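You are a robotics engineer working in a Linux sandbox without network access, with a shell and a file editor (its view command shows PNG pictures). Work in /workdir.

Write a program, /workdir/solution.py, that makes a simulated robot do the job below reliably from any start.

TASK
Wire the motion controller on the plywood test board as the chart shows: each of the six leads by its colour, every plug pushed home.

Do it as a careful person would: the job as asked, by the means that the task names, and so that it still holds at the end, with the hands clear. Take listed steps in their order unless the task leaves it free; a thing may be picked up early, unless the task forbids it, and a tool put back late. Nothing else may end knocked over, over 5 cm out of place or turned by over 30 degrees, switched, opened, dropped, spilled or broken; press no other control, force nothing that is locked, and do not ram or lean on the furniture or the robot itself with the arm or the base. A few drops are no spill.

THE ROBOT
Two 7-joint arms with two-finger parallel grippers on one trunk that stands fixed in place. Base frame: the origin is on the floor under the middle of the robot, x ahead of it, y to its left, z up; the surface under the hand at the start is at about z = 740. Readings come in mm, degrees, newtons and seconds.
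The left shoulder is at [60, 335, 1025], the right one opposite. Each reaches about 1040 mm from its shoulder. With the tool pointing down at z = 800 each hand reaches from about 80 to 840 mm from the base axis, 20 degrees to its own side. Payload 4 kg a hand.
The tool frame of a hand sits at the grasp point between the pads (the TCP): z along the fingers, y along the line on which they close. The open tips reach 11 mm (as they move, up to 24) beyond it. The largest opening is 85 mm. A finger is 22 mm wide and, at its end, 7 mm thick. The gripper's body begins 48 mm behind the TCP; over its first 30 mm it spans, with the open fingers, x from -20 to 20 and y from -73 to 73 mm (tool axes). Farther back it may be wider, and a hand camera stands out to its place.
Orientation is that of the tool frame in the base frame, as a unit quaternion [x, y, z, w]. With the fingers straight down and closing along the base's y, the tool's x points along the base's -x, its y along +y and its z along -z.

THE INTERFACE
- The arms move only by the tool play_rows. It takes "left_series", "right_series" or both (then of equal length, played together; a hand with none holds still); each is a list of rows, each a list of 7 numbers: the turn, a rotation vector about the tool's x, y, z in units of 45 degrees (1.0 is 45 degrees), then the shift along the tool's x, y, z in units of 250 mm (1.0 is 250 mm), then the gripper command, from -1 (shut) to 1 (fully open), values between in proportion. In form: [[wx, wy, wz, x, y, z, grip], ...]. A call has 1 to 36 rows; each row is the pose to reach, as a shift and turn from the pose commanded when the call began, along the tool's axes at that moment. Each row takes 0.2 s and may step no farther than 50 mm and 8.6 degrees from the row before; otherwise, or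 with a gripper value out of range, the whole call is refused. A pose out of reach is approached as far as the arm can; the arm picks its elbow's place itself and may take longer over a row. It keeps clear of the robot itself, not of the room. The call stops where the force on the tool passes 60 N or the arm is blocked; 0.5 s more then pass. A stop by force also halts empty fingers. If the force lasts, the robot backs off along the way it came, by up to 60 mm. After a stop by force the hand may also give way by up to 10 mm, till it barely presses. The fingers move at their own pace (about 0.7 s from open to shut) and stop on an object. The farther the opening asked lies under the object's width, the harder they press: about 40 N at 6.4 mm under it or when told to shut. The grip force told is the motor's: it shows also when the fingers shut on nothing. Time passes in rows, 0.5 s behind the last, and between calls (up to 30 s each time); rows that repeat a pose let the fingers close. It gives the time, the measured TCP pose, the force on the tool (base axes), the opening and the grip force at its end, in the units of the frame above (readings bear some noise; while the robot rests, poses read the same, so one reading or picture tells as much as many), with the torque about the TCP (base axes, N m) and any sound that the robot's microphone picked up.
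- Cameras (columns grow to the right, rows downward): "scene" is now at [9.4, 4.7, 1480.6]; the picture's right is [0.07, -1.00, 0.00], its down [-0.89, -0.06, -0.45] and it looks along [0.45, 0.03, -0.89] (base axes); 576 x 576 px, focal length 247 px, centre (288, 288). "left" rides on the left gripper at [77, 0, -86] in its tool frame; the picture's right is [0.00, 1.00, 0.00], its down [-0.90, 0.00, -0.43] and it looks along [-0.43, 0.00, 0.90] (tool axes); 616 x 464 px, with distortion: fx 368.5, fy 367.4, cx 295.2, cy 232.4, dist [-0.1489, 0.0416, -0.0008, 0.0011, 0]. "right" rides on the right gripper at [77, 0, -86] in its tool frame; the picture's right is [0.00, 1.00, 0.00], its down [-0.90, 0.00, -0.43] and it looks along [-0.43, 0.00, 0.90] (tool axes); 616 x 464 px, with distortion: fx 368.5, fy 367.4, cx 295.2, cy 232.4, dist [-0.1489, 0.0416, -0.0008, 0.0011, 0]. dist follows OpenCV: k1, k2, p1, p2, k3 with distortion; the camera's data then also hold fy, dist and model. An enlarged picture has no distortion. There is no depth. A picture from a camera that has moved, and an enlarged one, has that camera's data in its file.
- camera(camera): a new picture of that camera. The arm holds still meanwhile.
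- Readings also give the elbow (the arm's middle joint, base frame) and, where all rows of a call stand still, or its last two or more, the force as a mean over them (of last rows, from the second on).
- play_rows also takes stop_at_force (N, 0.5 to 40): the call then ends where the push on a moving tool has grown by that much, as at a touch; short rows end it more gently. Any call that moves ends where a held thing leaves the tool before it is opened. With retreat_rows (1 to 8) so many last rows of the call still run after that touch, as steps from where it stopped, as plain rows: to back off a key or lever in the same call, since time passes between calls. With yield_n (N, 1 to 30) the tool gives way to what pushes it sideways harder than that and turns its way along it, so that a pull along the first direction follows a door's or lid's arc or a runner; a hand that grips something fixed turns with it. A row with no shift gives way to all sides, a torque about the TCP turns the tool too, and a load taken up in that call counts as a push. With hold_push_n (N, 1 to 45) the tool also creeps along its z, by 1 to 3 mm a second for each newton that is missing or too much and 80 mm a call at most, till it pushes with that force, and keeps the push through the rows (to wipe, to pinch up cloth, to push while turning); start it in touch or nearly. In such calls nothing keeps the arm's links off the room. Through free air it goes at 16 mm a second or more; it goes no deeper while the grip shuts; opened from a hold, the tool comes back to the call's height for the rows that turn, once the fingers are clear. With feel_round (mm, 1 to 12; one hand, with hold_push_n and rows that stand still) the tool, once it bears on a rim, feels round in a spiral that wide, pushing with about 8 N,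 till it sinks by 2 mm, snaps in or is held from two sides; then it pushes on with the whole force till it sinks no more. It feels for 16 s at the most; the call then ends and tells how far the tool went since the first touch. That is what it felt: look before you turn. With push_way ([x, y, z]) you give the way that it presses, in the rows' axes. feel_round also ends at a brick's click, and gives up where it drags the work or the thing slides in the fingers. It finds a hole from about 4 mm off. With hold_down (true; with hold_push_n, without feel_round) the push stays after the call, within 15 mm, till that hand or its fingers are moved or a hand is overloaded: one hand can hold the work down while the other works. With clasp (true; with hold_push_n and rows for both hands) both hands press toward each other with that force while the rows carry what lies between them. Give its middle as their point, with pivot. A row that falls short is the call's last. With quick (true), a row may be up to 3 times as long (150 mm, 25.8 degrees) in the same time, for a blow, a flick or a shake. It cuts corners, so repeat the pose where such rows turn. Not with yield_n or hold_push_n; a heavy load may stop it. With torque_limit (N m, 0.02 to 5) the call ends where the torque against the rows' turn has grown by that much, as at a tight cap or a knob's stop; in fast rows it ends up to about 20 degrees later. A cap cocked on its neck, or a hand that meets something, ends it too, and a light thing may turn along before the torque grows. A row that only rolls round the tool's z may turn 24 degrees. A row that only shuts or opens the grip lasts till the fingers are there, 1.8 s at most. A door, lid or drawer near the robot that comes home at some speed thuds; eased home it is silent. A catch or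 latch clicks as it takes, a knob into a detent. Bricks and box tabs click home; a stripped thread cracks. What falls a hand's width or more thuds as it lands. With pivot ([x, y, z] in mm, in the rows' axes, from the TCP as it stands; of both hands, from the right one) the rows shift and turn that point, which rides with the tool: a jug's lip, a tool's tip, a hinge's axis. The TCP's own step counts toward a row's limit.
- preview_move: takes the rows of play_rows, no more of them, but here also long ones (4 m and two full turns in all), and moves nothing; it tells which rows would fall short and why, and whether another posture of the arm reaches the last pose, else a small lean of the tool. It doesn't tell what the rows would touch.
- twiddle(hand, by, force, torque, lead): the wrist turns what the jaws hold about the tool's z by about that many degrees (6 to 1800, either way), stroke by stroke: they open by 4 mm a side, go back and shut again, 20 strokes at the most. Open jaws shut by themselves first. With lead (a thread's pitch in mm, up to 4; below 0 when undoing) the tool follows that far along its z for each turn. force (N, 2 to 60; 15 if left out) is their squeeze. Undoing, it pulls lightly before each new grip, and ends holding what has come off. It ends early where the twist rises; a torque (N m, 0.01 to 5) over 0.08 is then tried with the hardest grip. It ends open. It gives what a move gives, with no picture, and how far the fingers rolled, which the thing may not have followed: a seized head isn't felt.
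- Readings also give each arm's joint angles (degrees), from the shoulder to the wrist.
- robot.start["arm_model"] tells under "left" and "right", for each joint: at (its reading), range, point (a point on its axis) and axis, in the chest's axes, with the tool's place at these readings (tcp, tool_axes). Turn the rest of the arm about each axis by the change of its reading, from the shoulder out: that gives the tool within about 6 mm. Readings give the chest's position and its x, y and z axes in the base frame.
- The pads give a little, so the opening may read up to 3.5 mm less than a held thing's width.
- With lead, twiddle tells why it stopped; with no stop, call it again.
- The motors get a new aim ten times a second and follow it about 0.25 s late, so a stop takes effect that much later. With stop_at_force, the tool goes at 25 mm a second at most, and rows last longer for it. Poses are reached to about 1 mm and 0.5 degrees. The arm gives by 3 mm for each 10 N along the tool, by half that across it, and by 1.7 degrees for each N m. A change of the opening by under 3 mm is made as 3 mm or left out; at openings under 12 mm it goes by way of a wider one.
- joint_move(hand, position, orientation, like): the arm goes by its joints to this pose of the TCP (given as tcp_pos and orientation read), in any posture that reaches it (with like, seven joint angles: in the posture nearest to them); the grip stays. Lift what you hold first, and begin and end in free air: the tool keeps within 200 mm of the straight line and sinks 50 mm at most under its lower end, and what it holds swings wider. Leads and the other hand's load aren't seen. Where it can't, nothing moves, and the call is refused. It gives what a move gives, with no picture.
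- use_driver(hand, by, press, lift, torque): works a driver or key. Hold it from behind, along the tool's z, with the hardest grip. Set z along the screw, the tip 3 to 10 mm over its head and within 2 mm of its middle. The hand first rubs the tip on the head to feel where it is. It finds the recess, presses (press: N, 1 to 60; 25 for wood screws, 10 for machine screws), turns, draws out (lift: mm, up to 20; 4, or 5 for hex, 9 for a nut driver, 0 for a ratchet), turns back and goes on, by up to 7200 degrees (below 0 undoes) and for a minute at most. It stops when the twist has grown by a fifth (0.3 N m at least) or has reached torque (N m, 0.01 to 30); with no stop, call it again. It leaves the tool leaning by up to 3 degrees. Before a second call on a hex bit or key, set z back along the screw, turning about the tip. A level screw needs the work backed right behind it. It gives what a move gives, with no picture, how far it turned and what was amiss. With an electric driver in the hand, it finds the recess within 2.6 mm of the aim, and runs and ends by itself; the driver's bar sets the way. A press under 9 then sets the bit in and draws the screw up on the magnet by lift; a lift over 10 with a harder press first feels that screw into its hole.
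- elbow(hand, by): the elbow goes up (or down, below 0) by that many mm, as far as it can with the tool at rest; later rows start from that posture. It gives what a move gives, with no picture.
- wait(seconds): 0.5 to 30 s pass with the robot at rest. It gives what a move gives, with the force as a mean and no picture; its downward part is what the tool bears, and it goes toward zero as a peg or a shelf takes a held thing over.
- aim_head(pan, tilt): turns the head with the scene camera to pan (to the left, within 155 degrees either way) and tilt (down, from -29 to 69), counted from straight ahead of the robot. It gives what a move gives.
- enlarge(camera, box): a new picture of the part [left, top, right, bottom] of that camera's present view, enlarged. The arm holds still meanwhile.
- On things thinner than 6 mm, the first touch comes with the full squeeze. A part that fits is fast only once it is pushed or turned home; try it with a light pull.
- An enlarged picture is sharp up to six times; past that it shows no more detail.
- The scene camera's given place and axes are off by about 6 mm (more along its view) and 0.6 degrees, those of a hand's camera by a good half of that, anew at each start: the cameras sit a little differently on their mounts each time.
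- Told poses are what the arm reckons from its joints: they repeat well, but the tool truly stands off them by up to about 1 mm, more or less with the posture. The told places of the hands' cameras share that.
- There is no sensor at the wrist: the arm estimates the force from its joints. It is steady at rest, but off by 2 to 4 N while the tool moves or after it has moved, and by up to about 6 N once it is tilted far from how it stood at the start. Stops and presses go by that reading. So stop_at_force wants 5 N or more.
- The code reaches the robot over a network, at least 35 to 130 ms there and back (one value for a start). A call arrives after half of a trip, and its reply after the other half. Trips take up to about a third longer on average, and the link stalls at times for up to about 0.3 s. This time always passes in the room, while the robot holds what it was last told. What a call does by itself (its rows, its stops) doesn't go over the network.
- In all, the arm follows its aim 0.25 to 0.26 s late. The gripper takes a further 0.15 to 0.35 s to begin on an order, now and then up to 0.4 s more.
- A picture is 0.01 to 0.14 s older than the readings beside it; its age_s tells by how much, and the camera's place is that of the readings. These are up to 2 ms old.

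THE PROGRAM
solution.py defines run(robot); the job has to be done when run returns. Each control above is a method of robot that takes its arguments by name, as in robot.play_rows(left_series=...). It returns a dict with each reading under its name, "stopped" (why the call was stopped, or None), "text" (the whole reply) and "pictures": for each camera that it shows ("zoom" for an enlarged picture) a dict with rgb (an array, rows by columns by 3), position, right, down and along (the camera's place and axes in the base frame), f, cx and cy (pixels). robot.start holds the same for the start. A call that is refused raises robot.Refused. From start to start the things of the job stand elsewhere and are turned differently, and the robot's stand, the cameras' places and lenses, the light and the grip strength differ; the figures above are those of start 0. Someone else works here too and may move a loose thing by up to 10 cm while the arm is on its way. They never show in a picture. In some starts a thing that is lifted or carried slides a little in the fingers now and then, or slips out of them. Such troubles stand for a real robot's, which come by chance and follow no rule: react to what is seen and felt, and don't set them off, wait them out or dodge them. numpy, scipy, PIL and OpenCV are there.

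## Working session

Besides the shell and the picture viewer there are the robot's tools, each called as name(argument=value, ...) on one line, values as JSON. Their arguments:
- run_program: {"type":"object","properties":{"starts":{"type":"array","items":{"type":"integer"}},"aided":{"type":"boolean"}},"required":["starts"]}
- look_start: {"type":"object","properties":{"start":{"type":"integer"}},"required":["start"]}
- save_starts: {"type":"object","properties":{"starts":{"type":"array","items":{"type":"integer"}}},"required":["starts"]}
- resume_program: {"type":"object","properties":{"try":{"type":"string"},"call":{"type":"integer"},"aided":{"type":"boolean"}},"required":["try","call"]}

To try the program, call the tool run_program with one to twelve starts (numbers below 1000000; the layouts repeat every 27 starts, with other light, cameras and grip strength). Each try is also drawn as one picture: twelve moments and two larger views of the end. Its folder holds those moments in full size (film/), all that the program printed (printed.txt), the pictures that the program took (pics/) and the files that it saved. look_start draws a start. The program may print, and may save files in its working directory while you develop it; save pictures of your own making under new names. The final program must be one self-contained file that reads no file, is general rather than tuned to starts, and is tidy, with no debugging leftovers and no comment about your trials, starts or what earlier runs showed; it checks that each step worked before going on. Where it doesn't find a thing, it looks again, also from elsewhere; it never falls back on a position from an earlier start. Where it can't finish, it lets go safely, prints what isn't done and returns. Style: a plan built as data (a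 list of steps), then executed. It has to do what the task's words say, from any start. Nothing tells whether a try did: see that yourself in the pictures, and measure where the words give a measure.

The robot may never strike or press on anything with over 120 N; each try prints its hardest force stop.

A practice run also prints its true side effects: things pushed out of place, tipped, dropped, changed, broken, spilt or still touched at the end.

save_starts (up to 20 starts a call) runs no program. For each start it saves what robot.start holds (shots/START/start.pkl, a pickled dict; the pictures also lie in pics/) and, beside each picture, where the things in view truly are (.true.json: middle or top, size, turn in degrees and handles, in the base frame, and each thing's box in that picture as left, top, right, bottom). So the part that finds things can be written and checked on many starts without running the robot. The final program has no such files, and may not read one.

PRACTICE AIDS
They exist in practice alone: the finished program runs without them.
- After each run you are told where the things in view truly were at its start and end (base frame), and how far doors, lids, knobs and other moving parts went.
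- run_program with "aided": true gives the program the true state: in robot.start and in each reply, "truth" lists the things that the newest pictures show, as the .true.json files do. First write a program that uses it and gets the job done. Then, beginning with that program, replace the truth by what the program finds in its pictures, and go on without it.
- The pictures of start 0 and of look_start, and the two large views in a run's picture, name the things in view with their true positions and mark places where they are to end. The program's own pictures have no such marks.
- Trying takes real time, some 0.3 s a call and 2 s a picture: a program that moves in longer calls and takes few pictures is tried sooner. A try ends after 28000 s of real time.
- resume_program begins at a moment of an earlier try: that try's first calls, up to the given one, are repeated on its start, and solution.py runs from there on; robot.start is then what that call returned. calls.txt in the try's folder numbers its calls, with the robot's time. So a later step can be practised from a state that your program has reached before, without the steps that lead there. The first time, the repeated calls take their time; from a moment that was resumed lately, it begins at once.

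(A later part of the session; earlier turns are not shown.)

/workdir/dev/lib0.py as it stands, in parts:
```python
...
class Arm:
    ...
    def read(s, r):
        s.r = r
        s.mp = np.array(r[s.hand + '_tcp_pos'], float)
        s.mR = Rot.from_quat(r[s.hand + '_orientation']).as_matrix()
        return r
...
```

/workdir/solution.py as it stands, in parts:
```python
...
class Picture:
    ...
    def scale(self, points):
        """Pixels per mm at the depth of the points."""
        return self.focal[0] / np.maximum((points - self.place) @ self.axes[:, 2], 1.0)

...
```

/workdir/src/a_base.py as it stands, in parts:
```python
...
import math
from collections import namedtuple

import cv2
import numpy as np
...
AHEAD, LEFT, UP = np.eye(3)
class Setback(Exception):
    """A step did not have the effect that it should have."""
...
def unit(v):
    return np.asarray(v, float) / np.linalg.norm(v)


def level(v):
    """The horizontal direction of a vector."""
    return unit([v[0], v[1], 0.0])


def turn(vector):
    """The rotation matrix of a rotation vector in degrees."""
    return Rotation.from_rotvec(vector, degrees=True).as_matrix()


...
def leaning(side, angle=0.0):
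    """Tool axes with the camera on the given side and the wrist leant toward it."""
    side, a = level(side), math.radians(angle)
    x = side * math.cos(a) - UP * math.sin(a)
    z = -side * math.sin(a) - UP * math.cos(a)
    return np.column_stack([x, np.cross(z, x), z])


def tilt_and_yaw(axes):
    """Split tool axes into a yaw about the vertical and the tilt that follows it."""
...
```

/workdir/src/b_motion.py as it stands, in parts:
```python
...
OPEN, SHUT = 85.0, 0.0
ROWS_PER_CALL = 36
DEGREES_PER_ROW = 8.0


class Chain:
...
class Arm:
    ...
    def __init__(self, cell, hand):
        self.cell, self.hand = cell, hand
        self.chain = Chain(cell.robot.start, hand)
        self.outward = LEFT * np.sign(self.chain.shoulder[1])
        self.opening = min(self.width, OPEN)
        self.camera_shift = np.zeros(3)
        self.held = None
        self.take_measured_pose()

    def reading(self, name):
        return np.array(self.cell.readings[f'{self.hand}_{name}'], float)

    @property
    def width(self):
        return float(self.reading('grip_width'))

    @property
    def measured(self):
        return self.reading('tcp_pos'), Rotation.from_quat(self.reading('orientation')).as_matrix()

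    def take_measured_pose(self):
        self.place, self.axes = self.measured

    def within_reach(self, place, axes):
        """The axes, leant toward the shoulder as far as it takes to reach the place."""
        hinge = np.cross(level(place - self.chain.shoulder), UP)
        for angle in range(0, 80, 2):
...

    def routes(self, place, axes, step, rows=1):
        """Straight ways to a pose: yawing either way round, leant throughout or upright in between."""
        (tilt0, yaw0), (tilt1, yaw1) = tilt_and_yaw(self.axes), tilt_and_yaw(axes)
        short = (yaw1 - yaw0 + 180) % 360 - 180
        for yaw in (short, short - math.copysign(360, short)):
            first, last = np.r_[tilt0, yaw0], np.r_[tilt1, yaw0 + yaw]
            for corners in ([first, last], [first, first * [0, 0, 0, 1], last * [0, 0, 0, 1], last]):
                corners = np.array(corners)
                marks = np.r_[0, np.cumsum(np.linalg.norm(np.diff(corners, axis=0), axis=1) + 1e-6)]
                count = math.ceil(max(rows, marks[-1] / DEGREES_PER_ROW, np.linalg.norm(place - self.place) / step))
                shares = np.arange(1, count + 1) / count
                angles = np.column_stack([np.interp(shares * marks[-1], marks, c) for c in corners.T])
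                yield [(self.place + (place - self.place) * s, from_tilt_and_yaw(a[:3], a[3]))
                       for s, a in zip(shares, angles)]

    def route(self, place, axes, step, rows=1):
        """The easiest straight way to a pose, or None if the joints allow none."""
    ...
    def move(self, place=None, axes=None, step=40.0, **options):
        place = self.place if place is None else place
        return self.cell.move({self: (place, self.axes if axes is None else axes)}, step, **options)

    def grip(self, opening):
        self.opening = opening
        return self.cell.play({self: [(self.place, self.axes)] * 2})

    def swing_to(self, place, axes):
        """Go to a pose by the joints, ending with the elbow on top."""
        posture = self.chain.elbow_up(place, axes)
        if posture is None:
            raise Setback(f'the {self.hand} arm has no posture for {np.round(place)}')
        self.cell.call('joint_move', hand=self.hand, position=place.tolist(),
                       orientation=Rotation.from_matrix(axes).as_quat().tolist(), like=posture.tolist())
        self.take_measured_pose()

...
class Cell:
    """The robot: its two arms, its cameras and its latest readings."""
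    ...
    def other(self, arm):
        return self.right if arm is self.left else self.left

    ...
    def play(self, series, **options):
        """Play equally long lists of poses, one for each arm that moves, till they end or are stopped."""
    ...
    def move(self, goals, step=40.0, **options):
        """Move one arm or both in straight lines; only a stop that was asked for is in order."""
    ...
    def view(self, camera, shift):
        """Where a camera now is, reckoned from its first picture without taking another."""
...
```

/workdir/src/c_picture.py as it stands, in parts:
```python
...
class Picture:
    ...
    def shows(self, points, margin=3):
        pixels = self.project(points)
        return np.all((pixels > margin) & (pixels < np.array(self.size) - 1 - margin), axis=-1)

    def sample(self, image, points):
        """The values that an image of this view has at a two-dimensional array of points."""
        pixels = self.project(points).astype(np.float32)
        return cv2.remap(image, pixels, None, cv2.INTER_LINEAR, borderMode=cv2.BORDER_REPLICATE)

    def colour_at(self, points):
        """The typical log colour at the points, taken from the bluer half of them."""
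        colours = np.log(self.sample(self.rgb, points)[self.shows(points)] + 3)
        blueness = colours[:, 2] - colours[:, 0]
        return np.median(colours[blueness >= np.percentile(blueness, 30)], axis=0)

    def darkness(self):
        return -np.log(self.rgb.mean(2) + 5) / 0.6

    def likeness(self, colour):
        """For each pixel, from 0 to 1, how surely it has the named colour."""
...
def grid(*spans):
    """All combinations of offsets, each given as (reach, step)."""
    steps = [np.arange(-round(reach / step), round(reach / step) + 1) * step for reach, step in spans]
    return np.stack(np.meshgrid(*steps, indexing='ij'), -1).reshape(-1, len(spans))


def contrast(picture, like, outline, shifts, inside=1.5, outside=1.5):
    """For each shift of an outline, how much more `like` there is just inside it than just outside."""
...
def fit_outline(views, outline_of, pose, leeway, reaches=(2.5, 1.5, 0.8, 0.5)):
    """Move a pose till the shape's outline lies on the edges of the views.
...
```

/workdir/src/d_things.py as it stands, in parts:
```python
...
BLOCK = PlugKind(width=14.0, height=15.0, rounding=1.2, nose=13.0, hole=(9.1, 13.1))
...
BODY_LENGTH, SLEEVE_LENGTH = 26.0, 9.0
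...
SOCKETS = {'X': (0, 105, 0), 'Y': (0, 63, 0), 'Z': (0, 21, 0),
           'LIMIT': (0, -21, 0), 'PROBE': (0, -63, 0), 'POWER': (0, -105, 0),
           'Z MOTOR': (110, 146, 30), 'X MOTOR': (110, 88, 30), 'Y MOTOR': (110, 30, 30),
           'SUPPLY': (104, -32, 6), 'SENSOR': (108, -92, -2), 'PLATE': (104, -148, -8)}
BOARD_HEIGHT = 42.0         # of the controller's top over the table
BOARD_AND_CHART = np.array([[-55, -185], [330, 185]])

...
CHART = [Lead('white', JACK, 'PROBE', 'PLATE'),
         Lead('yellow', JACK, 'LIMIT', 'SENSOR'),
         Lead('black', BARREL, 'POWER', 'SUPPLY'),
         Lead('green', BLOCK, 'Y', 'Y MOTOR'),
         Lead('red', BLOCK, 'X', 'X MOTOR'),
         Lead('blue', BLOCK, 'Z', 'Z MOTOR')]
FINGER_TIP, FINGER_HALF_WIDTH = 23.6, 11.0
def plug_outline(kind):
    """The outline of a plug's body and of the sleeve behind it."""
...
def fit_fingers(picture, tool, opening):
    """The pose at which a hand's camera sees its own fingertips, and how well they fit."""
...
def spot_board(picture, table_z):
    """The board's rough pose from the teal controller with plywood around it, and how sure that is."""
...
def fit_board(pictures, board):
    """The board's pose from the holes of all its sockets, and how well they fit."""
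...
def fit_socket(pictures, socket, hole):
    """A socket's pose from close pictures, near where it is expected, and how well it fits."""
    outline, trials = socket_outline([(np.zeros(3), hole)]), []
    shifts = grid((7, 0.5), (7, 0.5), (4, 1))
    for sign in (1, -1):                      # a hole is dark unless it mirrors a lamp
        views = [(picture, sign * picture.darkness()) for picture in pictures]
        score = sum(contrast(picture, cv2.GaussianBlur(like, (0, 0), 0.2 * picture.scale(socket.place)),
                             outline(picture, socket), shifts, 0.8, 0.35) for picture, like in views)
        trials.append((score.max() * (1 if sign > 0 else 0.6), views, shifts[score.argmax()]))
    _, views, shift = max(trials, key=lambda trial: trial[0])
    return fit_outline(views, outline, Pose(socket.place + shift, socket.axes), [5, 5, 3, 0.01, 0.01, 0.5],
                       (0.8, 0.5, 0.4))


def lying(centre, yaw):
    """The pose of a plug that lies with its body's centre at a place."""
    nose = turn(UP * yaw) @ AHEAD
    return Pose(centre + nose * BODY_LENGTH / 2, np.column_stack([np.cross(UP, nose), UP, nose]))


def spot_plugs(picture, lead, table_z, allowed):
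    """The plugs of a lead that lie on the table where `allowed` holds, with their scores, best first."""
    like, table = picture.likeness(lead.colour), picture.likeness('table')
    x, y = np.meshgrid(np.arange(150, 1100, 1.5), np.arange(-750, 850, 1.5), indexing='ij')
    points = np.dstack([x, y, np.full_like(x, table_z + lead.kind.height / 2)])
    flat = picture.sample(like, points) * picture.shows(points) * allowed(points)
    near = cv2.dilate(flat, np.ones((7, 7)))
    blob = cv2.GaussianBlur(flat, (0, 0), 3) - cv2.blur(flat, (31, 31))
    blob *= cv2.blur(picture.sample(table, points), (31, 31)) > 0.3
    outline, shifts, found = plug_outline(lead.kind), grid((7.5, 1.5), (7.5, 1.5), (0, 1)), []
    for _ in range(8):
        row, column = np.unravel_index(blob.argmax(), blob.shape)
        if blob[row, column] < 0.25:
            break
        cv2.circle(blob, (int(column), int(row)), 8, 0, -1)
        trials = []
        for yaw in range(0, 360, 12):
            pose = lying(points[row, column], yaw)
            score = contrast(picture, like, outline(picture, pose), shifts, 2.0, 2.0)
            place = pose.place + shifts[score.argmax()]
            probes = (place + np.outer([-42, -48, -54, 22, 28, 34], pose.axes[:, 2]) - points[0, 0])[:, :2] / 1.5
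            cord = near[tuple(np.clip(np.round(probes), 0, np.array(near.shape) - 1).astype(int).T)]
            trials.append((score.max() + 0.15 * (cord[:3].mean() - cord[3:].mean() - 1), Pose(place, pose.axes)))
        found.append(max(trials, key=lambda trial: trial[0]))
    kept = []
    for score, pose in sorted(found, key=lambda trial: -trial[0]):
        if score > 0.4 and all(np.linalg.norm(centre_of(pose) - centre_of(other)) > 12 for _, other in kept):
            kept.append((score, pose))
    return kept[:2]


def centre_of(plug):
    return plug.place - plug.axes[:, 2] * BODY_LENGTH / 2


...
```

```bash
cd /workdir; cat dev/e8.py | head -70; grep -h -A3 -i "heard\|stopped" runs/010_*/printed.txt | cut -c1-330 | head -24
```

```text
def extra(r): return [l[:60] for l in r['text'].split('\n') if not l.startswith(('left', 'right', 'chest', 'head', 'time', 'stopped'))]
def feel(A, tag, z_rim, push=20, rad=5):
    way = A.R.T @ -UP
    t0 = A.r['time_s']; p0 = A.mp.copy()
    rows = A.enc([(A.p, A.R, 0)] * 3)
    r = A.read(A.robot.play_rows(**{A.hand + '_series': rows}, hold_push_n=push, feel_round=rad, push_way=[float(v) for v in way]))
    A.sync()
    print(tag, 'dt %.1f' % (r['time_s'] - t0), 'moved', A.mp - p0, 'depth %.1f' % (z_rim - A.mp[2]), 'F', r[A.hand + '_ft_force'], 'w', r[A.hand + '_grip_width'], (r['stopped'] or '')[25:60], extra(r))
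    return 'snap' in r['text']
def rock(A, Ft, z_rim, axis, angles, push=20):
    way = A.R.T @ -UP
    t0 = A.r['time_s']; p0 = A.mp.copy(); R0 = A.mR.copy()
    rows = [[*map(float, A.R.T @ unit(axis) * a / 45), 0, 0, 0, -1] for a in angles]
    r = A.read(A.robot.play_rows(**{A.hand + '_series': rows}, hold_push_n=push, push_way=[float(v) for v in way], pivot=[float(v) for v in Ft]))
    A.sync()
    print('      rock', 'dt %.1f' % (r['time_s'] - t0), 'moved', A.mp - p0, 'turned', np.degrees(Rot.from_matrix(A.mR @ R0.T).as_rotvec()), 'depth %.1f' % (z_rim - A.mp[2]), 'F', r[A.hand + '_ft_force'], 'T', r[A.hand + '_wrist_torque'], (r['stopped'] or '')[25:60], extra(r))
    return 'snap' in r['text']
def series(A, held, S, n, nose, tests):
    p, R = insert_pose(held, S, n, nose)
    A.go(A.p + UP * 150)
    A.go(p + UP * 90, R); A.go(p + UP * 10, hold=1)
    zoom(A.robot, A.hand, S, 80)
    base = None
    for off, pitch, roll in tests:
        tip = p + R @ held[0] - UP * nose
        T = rot([1, 0, 0], pitch) @ rot(UP, roll)
        q = tip + T @ (p - tip) + [*off, 0]
        A.go(q + UP * 6, T @ R, step=10); A.go(q + UP * 2, hold=1)
        ok = feel(A, f'off {off} pitch {pitch} roll {roll}', q[2])
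        if base is None:
            zoom(A.robot, A.hand, S, 80)
            if ok:
                base = A.mp - p; base[2] = 0; p = p + base; print('base', base)
        if not ok:
            ok = rock(A, held[0], q[2], [1, 0, 0], [0, 0, 1, 2, 3, 4, 5, 6, 7, 7, 7, 6, 5, 4, 3, 2, 1, 0, -1, -2, -3, -4, -5, -6, -7, -7, -7, -6, -5, -4, -3, -2, -1, 0, 0])
        f = []
        for k in range(4):
            A.go(A.p + UP * 6, step=3); f.append(A.r[A.hand + '_ft_force'][2])
        print('      pull', f)
    zoom(A.robot, A.hand, S, 80)
def run(robot):
    L = Arm(robot, 'left'); KL = Chain(robot.start, 'left')
    Rr = Arm(robot, 'right'); KR = Chain(robot.start, 'right')
    L.go(L.p + [0, 150, 50])
    held = pick(Rr, KR, [440, -114, 747], unit([.33, .94, 0]), 55, half=7.5); print(held)
    series(Rr, held, SOCK['Z'] + [-0.3, -3.4, 0], [0, -1, 0], 13,
       [((0, 0), 0, 0), ((0, 0), 0, 0), ((2, 0), 0, 0), ((0, 2), 0, 0), ((-2, -2), 0, 0), ((3, -1), 0, 0), ((0, 0), 4, 0), ((0, 0), -4, 0), ((0, 0), 8, 0), ((0, 0), -8, 0), ((0, 0), 0, 3), ((0, 0), 0, -3), ((1, 1), 0, 6), ((0, 0), 0, 0)])
    Rr.go(Rr.p + [-150, -150, 100]); Rr.go(Rr.p - UP * 100); Rr.go(g=40); Rr.go(Rr.p + [0, -100, 200])
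    held = pick(L, KL, [576.3, 311.8, 746], unit([0.08, -1, 0]), 55, half=6.5); print(held)
    series(L, held, SOCK['POWER'] + [-0.3, -3.4, 0], [0, 1, 0], 10,
       [((0, 0), 0, 0), ((0, 0), 0, 0), ((2, 0), 0, 0), ((-2, -2), 0, 0), ((0, 0), 4, 0), ((0, 0), -4, 0), ((0, 0), 8, 0), ((0, 0), -8, 0), ((0, 0), 0, 0)])
off (0, 0) pitch 0 roll 0 dt 3.2 moved [  0.5  -0.7 -12.3] depth 10.3 F [-1.5, -1.4, 0.7] w 14.0 and): it sank and bears again, or i ['the right tool went since the first touch: [0.7, -1.3, -9.4]', 'heard: snap']
base [ 0.4 -0.6  0. ]
      pull [-7.4, -2.2, -2.5, -2.9]
off (0, 0) pitch 0 roll 0 dt 3.4 moved [  0.2  -0.1 -11.7] depth 10.3 F [-3.8, -1.9, -0.5] w 14.0 and): it sank and bears again, or i ['the right tool went since the first touch: [0.8, -0.2, -9.4]', 'heard: snap']
      pull [-9.2, -1.3, -3.1, -2.9]
off (2, 0) pitch 0 roll 0 dt 4.4 moved [ -1.8   0.  -13. ] depth 10.5 F [-2.3, -0.7, 2.0] w 14.0 and): it sank and bears again, or i ['the right tool went since the first touch: [-1.8, 0.2, -12.6', 'heard: snap']
      pull [-6.5, -1.3, -2.5, -3.3]
off (0, 2) pitch 0 roll 0 dt 3.4 moved [  0.3  -1.3 -12. ] depth 10.5 F [-2.1, -1.0, 2.1] w 14.0 and): it sank and bears again, or i ['the right tool went since the first touch: [0.2, -0.9, -9.3]', 'heard: snap']
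      pull [-5.9, -1.4, -3.1, -2.7]
off (-2, -2) pitch 0 roll 0 dt 7.0 moved [ 0.6  2.4 -9.3] depth 6.6 F [-2.7, -0.7, -1.7] w 14.0 and): it sank and bears again, or i ['the right tool went since the first touch: [0.7, 2.6, -9.2]']
      rock dt 7.6 moved [ 0.7  0.7 -4.8] turned [ 1.  -0.   0.1] depth 11.4 F [-9.2, -4.5, 18.3] T [0.31, -0.16, -0.16]  ['heard: snap']
      pull [9.4, 0.4, -7.4, 0.5]
off (3, -1) pitch 0 roll 0 dt 16.8 moved [-0.6 -0.1 -0.7] depth 5.6 F [-4.2, 1.2, 6.3] w 14.0  ['the right tool went since the first touch: [-0.6, -0.3, -1.0']
      rock dt 7.6 moved [ 0.  -0.3 -5. ] turned [ 0.7 -0.4  0.1] depth 10.6 F [-8.1, -0.5, 20.0] T [0.21, -0.09, -0.17]  ['heard: snap']
      pull [11.4, 4.6, -4.5, -12.5]
off (0, 0) pitch 4 roll 0 dt 16.8 moved [ 0.1  1.9 -0.9] depth 5.4 F [0.4, 0.8, 5.9] w 14.0  ['the right tool went since the first touch: [0.0, 1.9, -0.8]']
      rock dt 7.6 moved [ 0.1 -0.6 -4.6] turned [ 1.1 -0.   0.1] depth 10.0 F [-5.4, -4.6, 20.8] T [0.43, -0.03, -0.23]  []
--
      rock dt 7.6 moved [-0.1 -0.6 -5.3] turned [ 0.3 -0.1  0.2] depth 12.7 F [-6.4, -5.4, 17.8] T [0.34, -0.05, 0.08]  ['heard: snap']
      pull [9.5, 2.4, -6.5, -6.0]
off (0, 0) pitch 0 roll 3 dt 13.4 moved [-1.2 -1.1 -3.2] depth 6.8 F [0.2, -0.6, -1.2] w 14.0 and): it sank and bears again, or i ['the right tool went since the first touch: [-1.0, -1.3, -3.5']
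      rock dt 7.6 moved [ 0.6  1.6 -7.3] turned [0.3 0.2 0.6] depth 14.1 F [-8.1, -3.2, 19.9] T [-0.03, 0.2, -0.38]  ['heard: snap']
      pull [11.0, 1.9, -7.0, -6.2]
off (0, 0) pitch 0 roll -3 dt 7.6 moved [0.9 1.1 0.3] depth 3.2 F [-3.3, -1.4, -1.6] w 14.0 and): it sank and bears again, or i ['the right tool went since the first touch: [1.0, 1.1, 0.3]']
```

```bash
cd /workdir; python3 - <<'E'
s=open('src/d_things.py').read()
a=s.index('def lying('); 
s=s[:a]+'''def lying(centre, yaw):
    """The pose of a plug that lies with its body's centre at a place."""
    nose = turn(UP * yaw) @ AHEAD
    return Pose(centre + nose * BODY_LENGTH / 2, np.column_stack([np.cross(UP, nose), UP, nose]))


def upright(front, side):
    """The pose of a plug with its nose down and its x toward a side."""
    return Pose(front, leaning(side))


def centre_of(plug):
    return plug.place - plug.axes[:, 2] * BODY_LENGTH / 2


def spot_plugs(picture, lead, table_z, allowed):
    """The plugs of a lead that lie on the table where `allowed` holds, with their scores, best first."""
    like, table = picture.likeness(lead.colour), picture.likeness('table')
    x, y = np.meshgrid(np.arange(150, 1100, 1.5), np.arange(-750, 850, 1.5), indexing='ij')
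    points = np.dstack([x, y, np.full_like(x, table_z + lead.kind.height / 2)])
    flat = picture.sample(like, points) * picture.shows(points) * allowed(points)
    near = cv2.dilate(flat, np.ones((7, 7)))
    blob = cv2.GaussianBlur(flat, (0, 0), 3) - cv2.blur(flat, (31, 31))
    blob *= cv2.blur(picture.sample(table, points), (31, 31)) > 0.3
    outline, shifts, found = plug_outline(lead.kind), grid((7.5, 1.5), (7.5, 1.5), (0, 1)), []
    for _ in range(8):
        row, column = np.unravel_index(blob.argmax(), blob.shape)
        if blob[row, column] < 0.25:
            break
        cv2.circle(blob, (int(column), int(row)), 8, 0, -1)
        trials = []
        for yaw in range(0, 360, 12):
            pose = lying(points[row, column], yaw)
            score = contrast(picture, like, outline(picture, pose), shifts, 2.0, 2.0)
            place = pose.place + shifts[score.argmax()]
            probes = (place + np.outer([-42, -48, -54, 22, 28, 34], pose.axes[:, 2]) - points[0, 0])[:, :2] / 1.5
            cord = near[tuple(np.clip(np.round(probes), 0, np.array(near.shape) - 1).astype(int).T)]
            trials.append((score.max() + 0.15 * (cord[:3].mean() - cord[3:].mean() - 1), Pose(place, pose.axes)))
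        score, pose = max(trials, key=lambda trial: trial[0])
        inside = centre_of(pose) + grid((3, 1.5), (0, 1), (9, 1.5)) @ pose.axes.T
        found.append((score * min(1.0, picture.sample(like, inside[None]).mean() / 0.8), pose))
    kept = []
    for score, pose in sorted(found, key=lambda trial: -trial[0]):
        if score > 0.6 and all(np.linalg.norm(centre_of(pose) - centre_of(other)) > 11 for _, other in kept):
            kept.append((score, pose))
    return kept[:2]


def fit_plug(pictures, colour, kind, expected, spans, leeway, rolls=(0,)):
    """A plug's pose near an expected one, and how well it fits.

    `spans` are the (reach, step) of the search across the last view and along it.
    """
    views = [(picture, picture.likeness(colour)) for picture in pictures]
    (picture, like), outline = views[-1], plug_outline(kind)
    along = unit(centre_of(expected) - picture.place)
    across = unit(np.cross(picture.axes[:, 1], along))
    frame = np.column_stack([across, np.cross(along, across), along])

    def searched(pose, across_span, along_span):
        shifts, gap = grid(across_span, across_span, along_span) @ frame.T, max(1.0, across_span[1])
        score = contrast(picture, like, outline(picture, pose), shifts, gap, gap)
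        return Pose(pose.place + shifts[score.argmax()], pose.axes)

    rough, fits = searched(expected, *spans), []
    for roll in rolls:
        pose = searched(Pose(rough.place, turn(rough.axes[:, 2] * roll) @ rough.axes), (3, 0.75), (15, 3))
        fits.append(fit_outline(views, outline, pose, leeway, (3, 3, 2, 1.2, 0.8, 0.5)))
    return max(fits, key=lambda fit: fit[1])


def nose_is_broad(picture, plug):
    """Whether a block plug's nose shows its broad side (12 mm) along the plug's y, and not its narrow one (8 mm)."""
    across = np.arange(-8, 8.01, 0.25)
    points = (plug.place + across[:, None] * plug.axes[:, 1] + np.arange(3, 7.1, 0.5)[:, None, None] * plug.axes[:, 2]
              + 4 * plug.axes[:, 0])
    slope = np.linalg.norm(np.gradient(np.log(picture.sample(picture.rgb, points) + 5).mean(0), axis=0), axis=1)
    broad, narrow = (sum(slope[np.abs(across - s * half) < 0.8].max() for s in (-1, 1)) for half in (6, 4))
    return broad > narrow
'''
s=s.replace('''    shifts = grid((7, 0.5), (7, 0.5), (4, 1))
    for sign in (1, -1):                      # a hole is dark unless it mirrors a lamp
        views = [(picture, sign * picture.darkness()) for picture in pictures]
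        score = sum(contrast(picture, cv2.GaussianBlur(like, (0, 0), 0.2 * picture.scale(socket.place)),
                             outline(picture, socket), shifts, 0.8, 0.35) for picture, like in views)
        trials.append((score.max() * (1 if sign > 0 else 0.6), views, shifts[score.argmax()]))
    _, views, shift = max(trials, key=lambda trial: trial[0])
    return fit_outline(views, outline, Pose(socket.place + shift, socket.axes), [5, 5, 3, 0.01, 0.01, 0.5],
                       (0.8, 0.5, 0.4))''','''    shifts = grid((9, 0.4), (9, 0.4), (4 * (len(pictures) > 1), 1))
    for sign in (1, -1):                      # a hole is dark unless it mirrors a lamp
        views = [(picture, sign * picture.darkness()) for picture in pictures]
        score = sum(contrast(picture, cv2.GaussianBlur(like, (0, 0), 0.2 * picture.scale(socket.place)),
                             outline(picture, socket), shifts, 0.8, 0.35) for picture, like in views)
        trials.append((score.max() * (1 if sign > 0 else 0.6), views, shifts[score.argmax()]))
    _, views, shift = max(trials, key=lambda trial: trial[0])
    leeway = [5, 5, 3 if len(pictures) > 1 else 0.01, 0.01, 0.01, 0.5]
    return fit_outline(views, outline, Pose(socket.place + shift, socket.axes), leeway, (0.8, 0.5, 0.4))''')
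open('src/d_things.py','w').write(s)

s=open('src/b_motion.py').read()
s=s.replace('''DEGREES_PER_ROW = 8.0
''','''DEGREES_PER_ROW = 8.0
ROWS_PER_SWING = 6          # the period of a hanging lead
''')
s=s.replace('''    def routes(self, place, axes, step, rows=1):
        """Straight ways to a pose: yawing either way round, leant throughout or upright in between."""''','''    def routes(self, place, axes, step, rows):
        """Straight ways to a pose: yawing either way round, leant throughout or upright in between.

        With a lead in hand, the speed rises and falls over one period of its swing, which leaves it still.
        """
        ramp = ROWS_PER_SWING if self.held else 1''')
s=s.replace('''                count = math.ceil(max(rows, marks[-1] / DEGREES_PER_ROW, np.linalg.norm(place - self.place) / step))
                shares = np.arange(1, count + 1) / count''','''                count = math.ceil(max(1, rows - ramp + 1, marks[-1] / DEGREES_PER_ROW,
                                      np.linalg.norm(place - self.place) / step))
                shares = np.cumsum(np.convolve(np.ones(count), np.ones(ramp))) / (count * ramp)''')
s=s.replace('''        self.opening = min(self.width, OPEN)
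''','''        self.side = LEFT if hand == 'left' else -AHEAD          # to which it leans when it pushes a plug
        self.opening = min(self.width, OPEN)
''')
s=s.replace('''    def take_measured_pose(self):''','''    @property
    def plug(self):
        """The pose of the plug that it holds."""
        place, axes = self.measured
        return Pose(place + axes @ self.held.plug.place, axes @ self.held.plug.axes)

    def take_measured_pose(self):''')
s=s.replace('''        """Go to a pose by the joints, ending with the elbow on top."""
''','''        """Go to a pose by the joints, ending with the elbow on top."""
''')
open('src/b_motion.py','w').write(s)
E
cat > src/e_job.py <<'E'
# ---------------------------------------------------------------- the job

TABLE_Z = 740.0             # about; the survey of the board tells it more closely
LEAN = 35.0                 # of the tool against the plug that it pushes
PUSH = 20.0
HANGING_HEIGHT = 45.0       # of a hanging plug's front over the table
TRAVEL_HEIGHT = 260.0       # over the table: clear of the leads that are plugged in
FINGER_THICKNESS = 7.8
PARKS = {'left': np.array([480.0, 340.0, 1060.0]), 'right': np.array([480.0, -290.0, 1060.0])}

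# The grasp for pushing: the plug's pose in the tool's axes.  Its cord leaves past the gripper's body.
PUSH_GRASP = Pose(np.array([6.45, 0.0, 32.0]), turn(LEFT * LEAN))


@dataclass
class Hold:
    """What a hand holds, and how the other end of the lead hangs from it."""
    width: float
    side: np.ndarray            # where the upright tool's camera is when the hanging plug is square to the board
    drop: np.ndarray            # the hanging plug's front, in the upright tool's axes
    plug: Pose = None           # in the tool's axes, if it is held fit for pushing
    socket: str = None          # the socket that it has gone into
    seated: bool = False


Grasp = namedtuple('Grasp', 'merit place cord opening behind')


class Job:
    """The steps of the job.  Each does only what is still missing, so that it can be taken again."""

    def __init__(self, robot):
        self.cell = Cell(robot)
        self.arms = self.cell.arms
        self.board = None
        self.wired = set()

    # ---- places

    @property
    def table_z(self):
        return self.board.place[2] - BOARD_HEIGHT

    @property
    def station(self):
        """The bare spot of the table, in front of the board, over which leads are hung."""
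        return self.board.place - 150 * AHEAD - BOARD_HEIGHT * UP

    def socket(self, name):
        return Pose(self.board.place + self.board.axes @ SOCKETS[name], self.board.axes)

    def socket_for(self, arm, lead):
        return lead.device if arm is self.cell.left else lead.controller

    def kind_for(self, arm, lead):
        """The plug's kind with its x toward the side to which the arm leans."""
        kind = lead.kind
        return kind._replace(width=kind.height, height=kind.width) if arm is self.cell.left else kind

    def over_table(self, place, height):
        return np.array([place[0], place[1], self.table_z + height])

    def on_bare_table(self, points):
        offset = points[..., :2] - self.board.place[:2]
        return ~np.all(np.abs(offset - BOARD_MIDDLE) < BOARD_HALF_SIZE, axis=-1)

    # ---- ways

    def rise(self, arm, height=TRAVEL_HEIGHT):
        if arm.place[2] < self.table_z + height - 1:
            place = self.over_table(arm.place, height)
            arm.move(place, arm.within_reach(place, arm.axes))

    def travel(self, arm, place, axes):
        """Take an empty hand up, over and down to a pose."""
        self.rise(arm)
        above = self.over_table(place, max(TRAVEL_HEIGHT, place[2] - self.table_z))
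        leant = arm.within_reach(above, axes)
        if arm.route(above, leant, 45.0):
            arm.move(above, leant, 45.0)
        else:
            arm.swing_to(above, leant)
        if above[2] > place[2]:
            arm.move(place, axes)

    def park(self):
        """Take the hands out of the head's view."""
        for arm in self.arms:
            if self.board:
                self.rise(arm)
            arm.swing_to(PARKS[arm.hand], leaning(LEFT))

    # ---- getting to know the place

    def find_board(self):
        self.park()
        for pan, tilt in ((4, 52), (30, 52), (-25, 52), (4, 66)):
            self.cell.call('aim_head', pan=pan, tilt=tilt)
            picture = self.cell.overview = self.cell.look('scene')
            picture.table_colour = picture.colour_at((np.array([400, 50, TABLE_Z]) + grid((60, 4), (250, 4), (0, 1)))[None])
            self.cell.table_colour['scene'] = picture.table_colour
            board, sureness = spot_board(picture, TABLE_Z)
            if sureness > 0.55:
                self.board = board
                return
        raise Setback('the board is not to be seen')

    def calibrate(self, hand):
        """Learn the table's colour in a hand's camera, and from the fingertips where that camera truly sits."""
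        arm = getattr(self.cell, hand)
        for offset in (0, 50, -50):
            self.travel(arm, self.station + offset * LEFT + 90 * UP, leaning(LEFT))
            arm.grip(30)
            arm.camera_shift, tool = np.zeros(3), Pose(*arm.measured)
            picture = arm.look(tool.place + 18 * tool.axes[:, 2], 45)
            between = tool.place + (grid((12, 2), (6, 2), (0, 1)) + [0, 0, 20]) @ tool.axes.T
            picture.table_colour = self.cell.table_colour[hand] = picture.colour_at(between[None])
            seen, support = fit_fingers(picture, tool, arm.width)
            if support > 0.6:
                arm.camera_shift = (tool.place - seen.place) @ tool.axes
                break
        else:
            raise Setback(f'the {hand} camera does not show the fingertips')
        self.travel(arm, PARKS[hand], leaning(LEFT))

    def survey(self):
        """Fix the board's pose from the holes of its sockets."""
        arm = self.cell.right
        arm.grip(OPEN)
        for offset in ((-70, 0, 130), (-80, 25, 160), (-60, -25, 150)):
            self.travel(arm, self.board.place + offset, leaning(arm.side, LEAN))
            board, support = fit_board([arm.look()], self.board)
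            if support > 0.7:
                self.board = board
                return
        raise Setback('the sockets are not where the board should have them')

    # ---- picking a lead off the table

    def find_lead(self, lead):
        """Where the head's camera sees the plugs of a lead."""
        self.park()
        looks = [(20, 260), (20, -260), (-200, 0), (-150, 400), (-150, -400), (250, 400), (250, -400)]
        for offset in looks:
            picture = self.cell.look('scene', self.over_table(self.board.place + [*offset, 0], 0), 520)
            plugs = spot_plugs(picture, lead, self.table_z, self.on_bare_table)
            if plugs and plugs[0][0] > 0.7:
                return [plug for _, plug in plugs]
        raise Setback(f'the {lead.colour} lead is not to be seen')

    def picking_axes(self, arm, place, cord):
        """The tool nearly upright, its camera over the cord, and leant away from the chart if that is near."""
        lean = np.interp(place[0] - self.board.place[0], [110, 170], [0, 8])
        return arm.within_reach(place, turn(LEFT * -lean) @ leaning(cord))

    def grasps(self, picture, lead, plug):
        """The ways to take a lying plug, by its body or by the cord behind it, with their merits."""
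        like, free = picture.likeness(lead.colour), picture.likeness('table')
        plug, _ = fit_outline([(picture, like)], plug_outline(lead.kind), plug, [5, 0.3, 5, 3, 10, 0.1], (3, 2, 1.5, 1))
        across, cord = level(plug.axes[:, 0]), -level(plug.axes[:, 2])
        for behind, width, height, merit in ((0, lead.kind.width, 6, 1.0), (40, 4, 2, 0.6), (60, 4, 2, 0.5)):
            place = self.over_table(centre_of(plug) + behind * cord, height)
            if behind:
                offsets = np.arange(-8, 8.1, 0.5)
                strip = place + offsets[:, None] * across + np.arange(-6, 6.1)[:, None, None] * cord
                profile = np.convolve(picture.sample(like, strip).mean(0), np.ones(7) / 7, 'same') - np.abs(offsets) / 50
                if profile.max() < 0.4:
                    continue
                place = place + offsets[profile.argmax()] * across
            for gap in (7, 3.5):
                sideways = np.arange(width / 2 + 3, width / 2 + gap + FINGER_THICKNESS + 1.5)
                prints = (place + np.r_[sideways, -sideways][:, None] * across
                          + np.arange(-12, 12.1, 1.5)[:, None, None] * cord)
                blocked = 1 - (picture.sample(free, prints) * picture.shows(prints) > 0.3).mean()
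                far = max(0.0, place[0] - self.board.place[0] - 100) / 400
                yield Grasp(merit + gap / 40 - 8 * blocked - far, place, cord, width + 2 * gap, behind)

    def best_grasp(self, arm, lead, near, reach):
        """The best grasp that the hand's camera shows within reach of a place, or None."""
        def allowed(points):
            return np.linalg.norm((points - near)[..., :2], axis=-1) < reach

        picture = arm.look()
        grasps = [grasp for _, plug in spot_plugs(picture, lead, self.table_z, allowed)
                  for grasp in self.grasps(picture, lead, plug)]
        return max(grasps, key=lambda grasp: grasp.merit, default=None)

    def pick_up(self, lead):
        """Take one end of a lead off the table and lift it till the other end hangs."""
        if any(arm.held for arm in self.arms):
            return
        plug = min(self.find_lead(lead), key=lambda plug: plug.place[0])
        arm = self.cell.left if plug.place[1] > self.board.place[1] else self.cell.right
        grasp = Grasp(0, centre_of(plug), -level(plug.axes[:, 2]), 30, 0)
        arm.grip(grasp.opening)
        for _ in range(4):
            place = self.over_table(grasp.place, 110)
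            axes = self.picking_axes(arm, place, grasp.cord)
            if np.linalg.norm(place - arm.place) > 150:
                self.travel(arm, place, axes)
            else:
                arm.move(place, axes)
            last, grasp = grasp, self.best_grasp(arm, lead, grasp.place, 160)
            if grasp is None:
                raise Setback(f'the {lead.colour} lead is no longer where it was seen')
            if np.linalg.norm(grasp.place - last.place) < 3 + 47 * (last.merit == 0):
                break
        axes = self.picking_axes(arm, grasp.place, grasp.cord)
        low = self.over_table(grasp.place, 2.5) - FINGER_TIP * axes[:, 2]
        low = low + UP * abs(axes[2, 1]) * (grasp.opening / 2 + FINGER_THICKNESS)
        arm.opening = grasp.opening
        arm.move(low + 25 * UP, axes)
        if grasp.behind:
            arm.move(low - 6 * UP, step=3, stop_at_force=6)
            arm.move(arm.place + UP)
        elif arm.move(low, step=5, stop_at_force=8)['stopped'] and arm.place[2] > low[2] + 6:
            raise Setback(f'the fingers met something over the {lead.colour} plug')
        arm.grip(SHUT)
        least, most = (1.5, 6) if grasp.behind else (lead.kind.width - 2, lead.kind.height + 1.5)
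        if not least < arm.width < most:
            raise Setback(f'the fingers closed to {arm.width:.0f} mm at the {lead.colour} lead')
        arm.held = Hold(arm.width, -arm.outward, np.array([60.0, 0, 335 - grasp.behind]))
        self.lift(arm)

    def lift(self, arm):
        """Lift what a hand holds till the lead hangs clear, and bring it round the board's corner."""
        self.rise(arm, arm.held.drop[2] + HANGING_HEIGHT + 25)
        if arm.place[0] > self.station[0] + 60:
            corner = np.array([self.station[0], arm.place[1], arm.place[2]])
            arm.move(corner, arm.within_reach(corner, leaning(arm.axes[:, 0])), 25)

    # ---- getting both plugs into the grasp for pushing

    def showing_pose(self, holder):
        """The holder's pose at which the other end of its lead hangs square over the station."""
        axes = leaning(holder.held.side)
        for _ in range(3):
            place = self.station + HANGING_HEIGHT * UP - leaning(holder.held.side) @ holder.held.drop
        return place, holder.within_reach(place, axes)

    def taking_pose(self, plug, back=0.0):
        """The tool's pose that has an upright plug in the grasp for pushing, or so far short of that."""
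        axes = leaning(plug.axes[:, 0], LEAN)
        return plug.place - axes @ PUSH_GRASP.place - back * axes[:, 2], axes

    def take_other_end(self, lead):
        """Let the hand that does not yet hold a plug fit for pushing take the hanging one."""
        holder = max(self.arms, key=lambda arm: (bool(arm.held and arm.held.plug), bool(arm.held)))
        taker = self.cell.other(holder)
        if taker.held and taker.held.plug:
            return
        if taker.held:
            self.hang_from(holder, taker)
        plug = self.find_hanging(holder, taker, lead)
        taker.move(*self.taking_pose(plug), step=15)
        taker.grip(SHUT)
        kind = self.kind_for(taker, lead)
        if abs(taker.width - kind.height) > 2.2:
            raise Setback(f'the fingers closed to {taker.width:.0f} mm on the hanging {lead.colour} plug')
        taker.held = Hold(taker.width, taker.side, np.array([-80.0, 0, 290]), PUSH_GRASP)
        self.check_grasp(taker, lead)

    def hang_from(self, holder, giver):
        """The holder goes up while the other hand comes down and lets its plug hang."""
        away = level(leaning(giver.held.side) @ -giver.held.drop)
        leant = turn(np.cross(UP, away) * LEAN) @ leaning(giver.held.side)
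        self.cell.move({holder: (self.station + 110 * holder.side + 230 * UP, leaning(holder.side, LEAN)),
                        giver: (self.station + 110 * away + 230 * UP, leant)})
        self.cell.move({holder: self.showing_pose(holder),
                        giver: (self.station + 15 * away + (HANGING_HEIGHT + 65) * UP, leant)})
        giver.held = None
        giver.grip(45)
        giver.move(giver.place + 130 * away + 40 * UP, step=20)

    def find_hanging(self, holder, taker, lead):
        """Bring the taker's open fingers up to the hanging plug, square to it, and return that plug's pose."""
        kind = self.kind_for(taker, lead)
        for _ in range(4):
            holder.move(*self.showing_pose(holder), step=25)
            plug = upright(self.station + HANGING_HEIGHT * UP, taker.side)
            taker.opening = 60
            self.travel(taker, *self.taking_pose(plug, 90))
            self.cell.call('wait', seconds=15)
            far = taker.look(plug.place, 170)
            plug, support = fit_plug([far], lead.colour, kind, plug, ((70, 2), (60, 12)), [20, 20, 20, 3, 1, 20],
                                     range(-45, 45, 15))
            if support < 0.45:
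                raise Setback(f'the {lead.colour} plug does not hang where it should')
            roll = (tilt_and_yaw(plug.axes)[1] - tilt_and_yaw(leaning(taker.side))[1] + 45) % 90 - 45
            plug = upright(plug.place, turn(UP * roll) @ taker.side)
            if abs(roll) < 20:
                taker.move(*self.taking_pose(plug, 30), step=20)
                near = taker.look(centre_of(plug), 70)
                plug, support = fit_plug([near], lead.colour, kind, plug, ((20, 1), (24, 6)), [20, 20, 20, 3, 1, 10])
                if support < 0.5:
                    raise Setback(f'the hanging {lead.colour} plug is not clear to see')
                if lead.kind is not BLOCK or nose_is_broad(near, plug) == (kind.height > kind.width):
                    return plug
                roll += 90
                taker.move(*self.taking_pose(plug, 120))
            sides = [s * turn(UP * -roll) @ holder.held.side for s in (1, -1)]
            holder.held.side = min(sides, key=lambda side: leaning(side) @ holder.held.drop @ turn(UP * -27) @ holder.outward)
        raise Setback(f'the {lead.colour} plug does not hang square')

    def check_grasp(self, arm, lead):
        """See how the plug sits in the fingers; one that sits badly counts as merely held."""
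        picture, (place, axes) = arm.look(arm.plug.place, 55), arm.measured
        expected = Pose(place + axes @ PUSH_GRASP.place, axes @ PUSH_GRASP.axes)
        plug, support = fit_plug([picture], lead.colour, self.kind_for(arm, lead), expected, ((12, 1), (12, 3)),
                                 [10, 10, 10, 0.3, 2, 0.3])
        sideways, _, forward = (plug.place - expected.place) @ expected.axes
        if support < 0.35 or abs(sideways) > 8 or not -3.5 < forward < 8:
            arm.held.plug = None
            raise Setback(f'the {lead.colour} plug sits badly in the {arm.hand} hand')
        arm.held.plug = Pose((plug.place - place) @ axes, PUSH_GRASP.axes)

    # ---- plugging in

    def pushing_pose(self, arm, lead, front):
        """The tool's pose that has its plug upright and square to the socket, with its front at a place."""
        yaw = 30 if arm is self.cell.left and lead.kind is not BLOCK else 0       # keeps the camera off the motors
        axes = leaning(turn(UP * yaw) @ self.board.axes @ arm.side) @ arm.held.plug.axes.T
        return front - axes @ arm.held.plug.place, axes

    def carry(self, lead):
        """Bring both plugs over their sockets."""
        left, right = self.arms
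        starts = {left: self.station + [50, 60, 230], right: self.station + [-80, -40, 230]}
        sockets = {arm: self.socket(self.socket_for(arm, lead)).place for arm in self.arms}
        for fronts in (starts, {arm: self.over_table(place, 230) for arm, place in sockets.items()},
                       {arm: place + (lead.kind.nose + 45) * UP for arm, place in sockets.items()}):
            self.cell.move({arm: self.pushing_pose(arm, lead, front) for arm, front in fronts.items()}, 30)

    def aim(self, arm, lead):
        """Set a plug's nose just over its socket, by two pictures from different heights."""
        socket, pictures = self.socket(self.socket_for(arm, lead)), []
        for height in (45, 8):
            arm.move(*self.pushing_pose(arm, lead, socket.place + (lead.kind.nose + height) * UP), step=20)
            pictures.append(arm.look(socket.place, 50))
            socket, support = fit_socket(pictures, socket, lead.kind.hole)
            if support < 0.5:
                raise Setback(f'the socket {self.socket_for(arm, lead)} is not clear to see')
            if height > 20:
                self.check_grasp(arm, lead)
        arm.move(*self.pushing_pose(arm, lead, socket.place + (lead.kind.nose + 2) * UP), step=10)
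        return socket

    def press(self, arm, poses, force, **options):
        """Play poses while pressing straight down; tells whether a plug was heard to snap home."""
        reply = self.cell.play({arm: poses}, hold_push_n=force, push_way=(arm.axes.T @ -UP).tolist(), **options)
        arm.take_measured_pose()
        return 'snap' in reply['text']

    def plug_in(self, lead, hand):
        arm = getattr(self.cell, hand)
        for _ in range(3):
            if arm.held.seated:
                return
            socket = self.aim(arm, lead)
            arm.held.socket = self.socket_for(arm, lead)
            snapped = self.press(arm, [(arm.place, arm.axes)] * 3, PUSH, feel_round=5)
            if not snapped and arm.plug.place[2] < socket.place[2] + lead.kind.nose - 2:
                angles = np.interp(np.arange(35), [1, 8, 10, 24, 26, 33], [0, 7, 7, -7, -7, 0])
                rocking = [(arm.place, arm.axes @ turn(LEFT * angle)) for angle in angles]
                snapped = self.press(arm, rocking, PUSH, pivot=arm.held.plug.place.tolist())
                self.press(arm, [(arm.place, arm.axes)] * 8, 2)
            arm.held.seated = snapped
            if not snapped:
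                self.unplug(arm)
        if not arm.held.seated:
            arm.held.plug = None
            raise Setback(f'the {lead.colour} plug does not go into {self.socket_for(arm, lead)}')

    def unplug(self, arm):
        arm.move(arm.place + 40 * UP, step=5)
        arm.held.socket, arm.held.seated = None, False

    def let_go(self, lead):
        """Open both hands and draw them back along their fingers."""
        for arm in self.arms:
            arm.held = None
            arm.grip(30)
        self.wired.add(lead)
        self.cell.move({arm: (arm.place - 120 * arm.axes[:, 2], arm.axes) for arm in self.arms}, 20)


PLAN = [('find_board',), ('calibrate', 'left'), ('calibrate', 'right'), ('survey',)]
for lead in CHART:
    PLAN += [('pick_up', lead), ('take_other_end', lead), ('take_other_end', lead), ('carry', lead),
             ('plug_in', lead, 'left'), ('plug_in', lead, 'right'), ('let_go', lead)]
PLAN += [('park',)]


def run(robot):
    job = Job(robot)
    for step, *arguments in PLAN:
        getattr(job, step)(*arguments)
E
python3 - <<'E'
s=open('/workdir/src/a_base.py').read()
s=s.replace("from collections import namedtuple\n","from collections import namedtuple\nfrom dataclasses import dataclass\n")
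open('/workdir/src/a_base.py','w').write(s)
s=open('/workdir/src/d_things.py').read()
s=s.replace("BOARD_AND_CHART = np.array([[-55, -185], [330, 185]])","BOARD_MIDDLE, BOARD_HALF_SIZE = np.array([60, 0]), np.array([105, 178])")
open('/workdir/src/d_things.py','w').write(s)
E
cat > dev/debug.py <<'E'


# ======== development wrapper
import pickle, time, traceback, functools
np.set_printoptions(precision=1, suppress=True, linewidth=220)
LOG = open('log.txt', 'w'); CTX = {'n': 0, 'job': None, 'tag': '', 'truth': []}
def log(*a):
    j = CTX['job']; print('%6.1f' % (j.cell.readings['time_s'] if j else 0), *a, file=LOG); LOG.flush()
def short(v):
    if isinstance(v, Arm): return v.hand
    if isinstance(v, Lead): return v.colour
    if isinstance(v, Pose): return f'<{v.place} z{np.round(v.axes[:,2]*57.3,0)} x{np.round(v.axes[:,0]*57.3,0)}>'
    if isinstance(v, Picture): return f'pic{getattr(v,"n","")}'
    if isinstance(v, Grasp): return f'Grasp({v.merit:.2f} {v.place} {v.opening} {v.behind})'
    if isinstance(v, PlugKind): return f'K{v.width}'
    if isinstance(v, (list, tuple)): return '[' + ' '.join(short(x) for x in v[:4]) + ']'
    if isinstance(v, float): return '%.2f' % v
    if callable(v): return ''
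    return str(v).replace('\n', '')
_look = Cell.look
def look(self, camera, at=None, field=None, shift=np.zeros(3)):
    p = _look(self, camera, at, field, shift); CTX['n'] += 1; p.n = CTX['n']
    d = dict(p.__dict__); d['rgb'] = np.round(d['rgb']).astype('u1'); d['tag'] = CTX['tag']; d['truth'] = CTX['truth']
    if camera != 'scene':
        a = getattr(self, camera); d['tool'] = a.measured; d['width'] = a.width
    pickle.dump(d, open(f'p{p.n:03d}_{camera}.pkl', 'wb'))
    return p
Cell.look = look
_call = Cell.call
def call(self, tool, **k):
    r = _call(self, tool, **k)
    t = r.get('truth')
    if t: CTX['truth'] = t['things'] if isinstance(t, dict) else t
    extra = [l[:150] for l in r['text'].split('\n') if l and not l.startswith(('left', 'right', 'chest', 'head', 'time'))]
    if extra or 'hold_push_n' in k: log('      !', tool, {a: b for a, b in k.items() if 'series' not in a and a != 'push_way'}, extra)
    return r
Cell.call = call
def truth_of(colour):
    return [(np.array(t['centre']), t.get('yaw'), t.get('tilt')) for t in CTX['truth'] if t['name'] == colour + ' plug']
def traced(f, show_args=True):
    @functools.wraps(f)
    def g(*a, **k):
        r = f(*a, **k)
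        if f.__name__ == 'fit_plug':
            log('    fit_plug', short(a[0]), 'exp', short(a[3]), '->', short(r), 'd', r[0].place - a[3].place)
            pickle.dump(dict(pics=[p.n for p in a[0]], colour=a[1], kind=tuple(a[2]), expected=tuple(a[3]), args=a[4:], result=tuple(r[0]), q=r[1]), open(f'f{a[0][-1].n:03d}_plug.pkl', 'wb'))
        elif f.__name__ == 'fit_socket':
            log('    fit_socket', short(a[0]), r[0].place, 'd', r[0].place - a[1].place, 'q %.2f' % r[1])
            pickle.dump(dict(pics=[p.n for p in a[0]], expected=tuple(a[1]), hole=a[2], result=tuple(r[0]), q=r[1]), open(f'f{a[0][-1].n:03d}_socket.pkl', 'wb'))
        else: log('   ', f.__name__, short(a[0]), '->', short(r))
        return r
    return g
for _n in ('fit_plug', 'fit_socket', 'spot_plugs', 'fit_board', 'spot_board', 'nose_is_broad'):
    if _n in globals(): globals()[_n] = traced(globals()[_n])
def step_traced(name):
    f = getattr(Job, name)
    def g(self, *a, **k):
        CTX['job'] = self; CTX['tag'] = name + ' ' + ' '.join(short(x) for x in a if isinstance(x, (Arm, Lead, str)))
        log('>', CTX['tag'])
        try: r = f(self, *a, **k)
        except Setback as e: log('  SETBACK in', name, e); raise
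        if name in DETAIL:
            log('  <', name, short(r), *[f'| {x.hand[0]} {x.measured[0]} w{x.width} F{x.reading("ft_force")} q{np.round(x.reading("joint angles")).astype(int)}' + (f' held {x.held.plug.place}' if x.held and x.held.plug else '') for x in self.arms])
        return r
    setattr(Job, name, g)
DETAIL = ('best_grasp', 'pick_up', 'find_hanging', 'take_other_end', 'press', 'aim', 'plug_in', 'hang_from', 'carry')
for _n in [n for n in vars(Job) if callable(vars(Job)[n]) and n in DETAIL + ('find_board', 'calibrate', 'survey', 'find_lead', 'check_grasp', 'let_go', 'unplug', 'recover', 'inspect', 'give_up', 'sweep', 'put_down', 'regrip')]:
    step_traced(_n)
_run = run
def run(robot):
    try: _run(robot)
    except Exception: log(traceback.format_exc()); print('CRASH', traceback.format_exc()[-300:])
    log('END')
E
cat > dev/build.sh <<'E'
#!/bin/bash
cd /workdir; cat src/[a-f]_*.py "$@" > solution.py; python3 -c "import ast;ast.parse(open('solution.py').read())" && wc -l solution.py
E
chmod +x dev/build.sh; dev/build.sh dev/debug.py
```

```text
1133 solution.py
```

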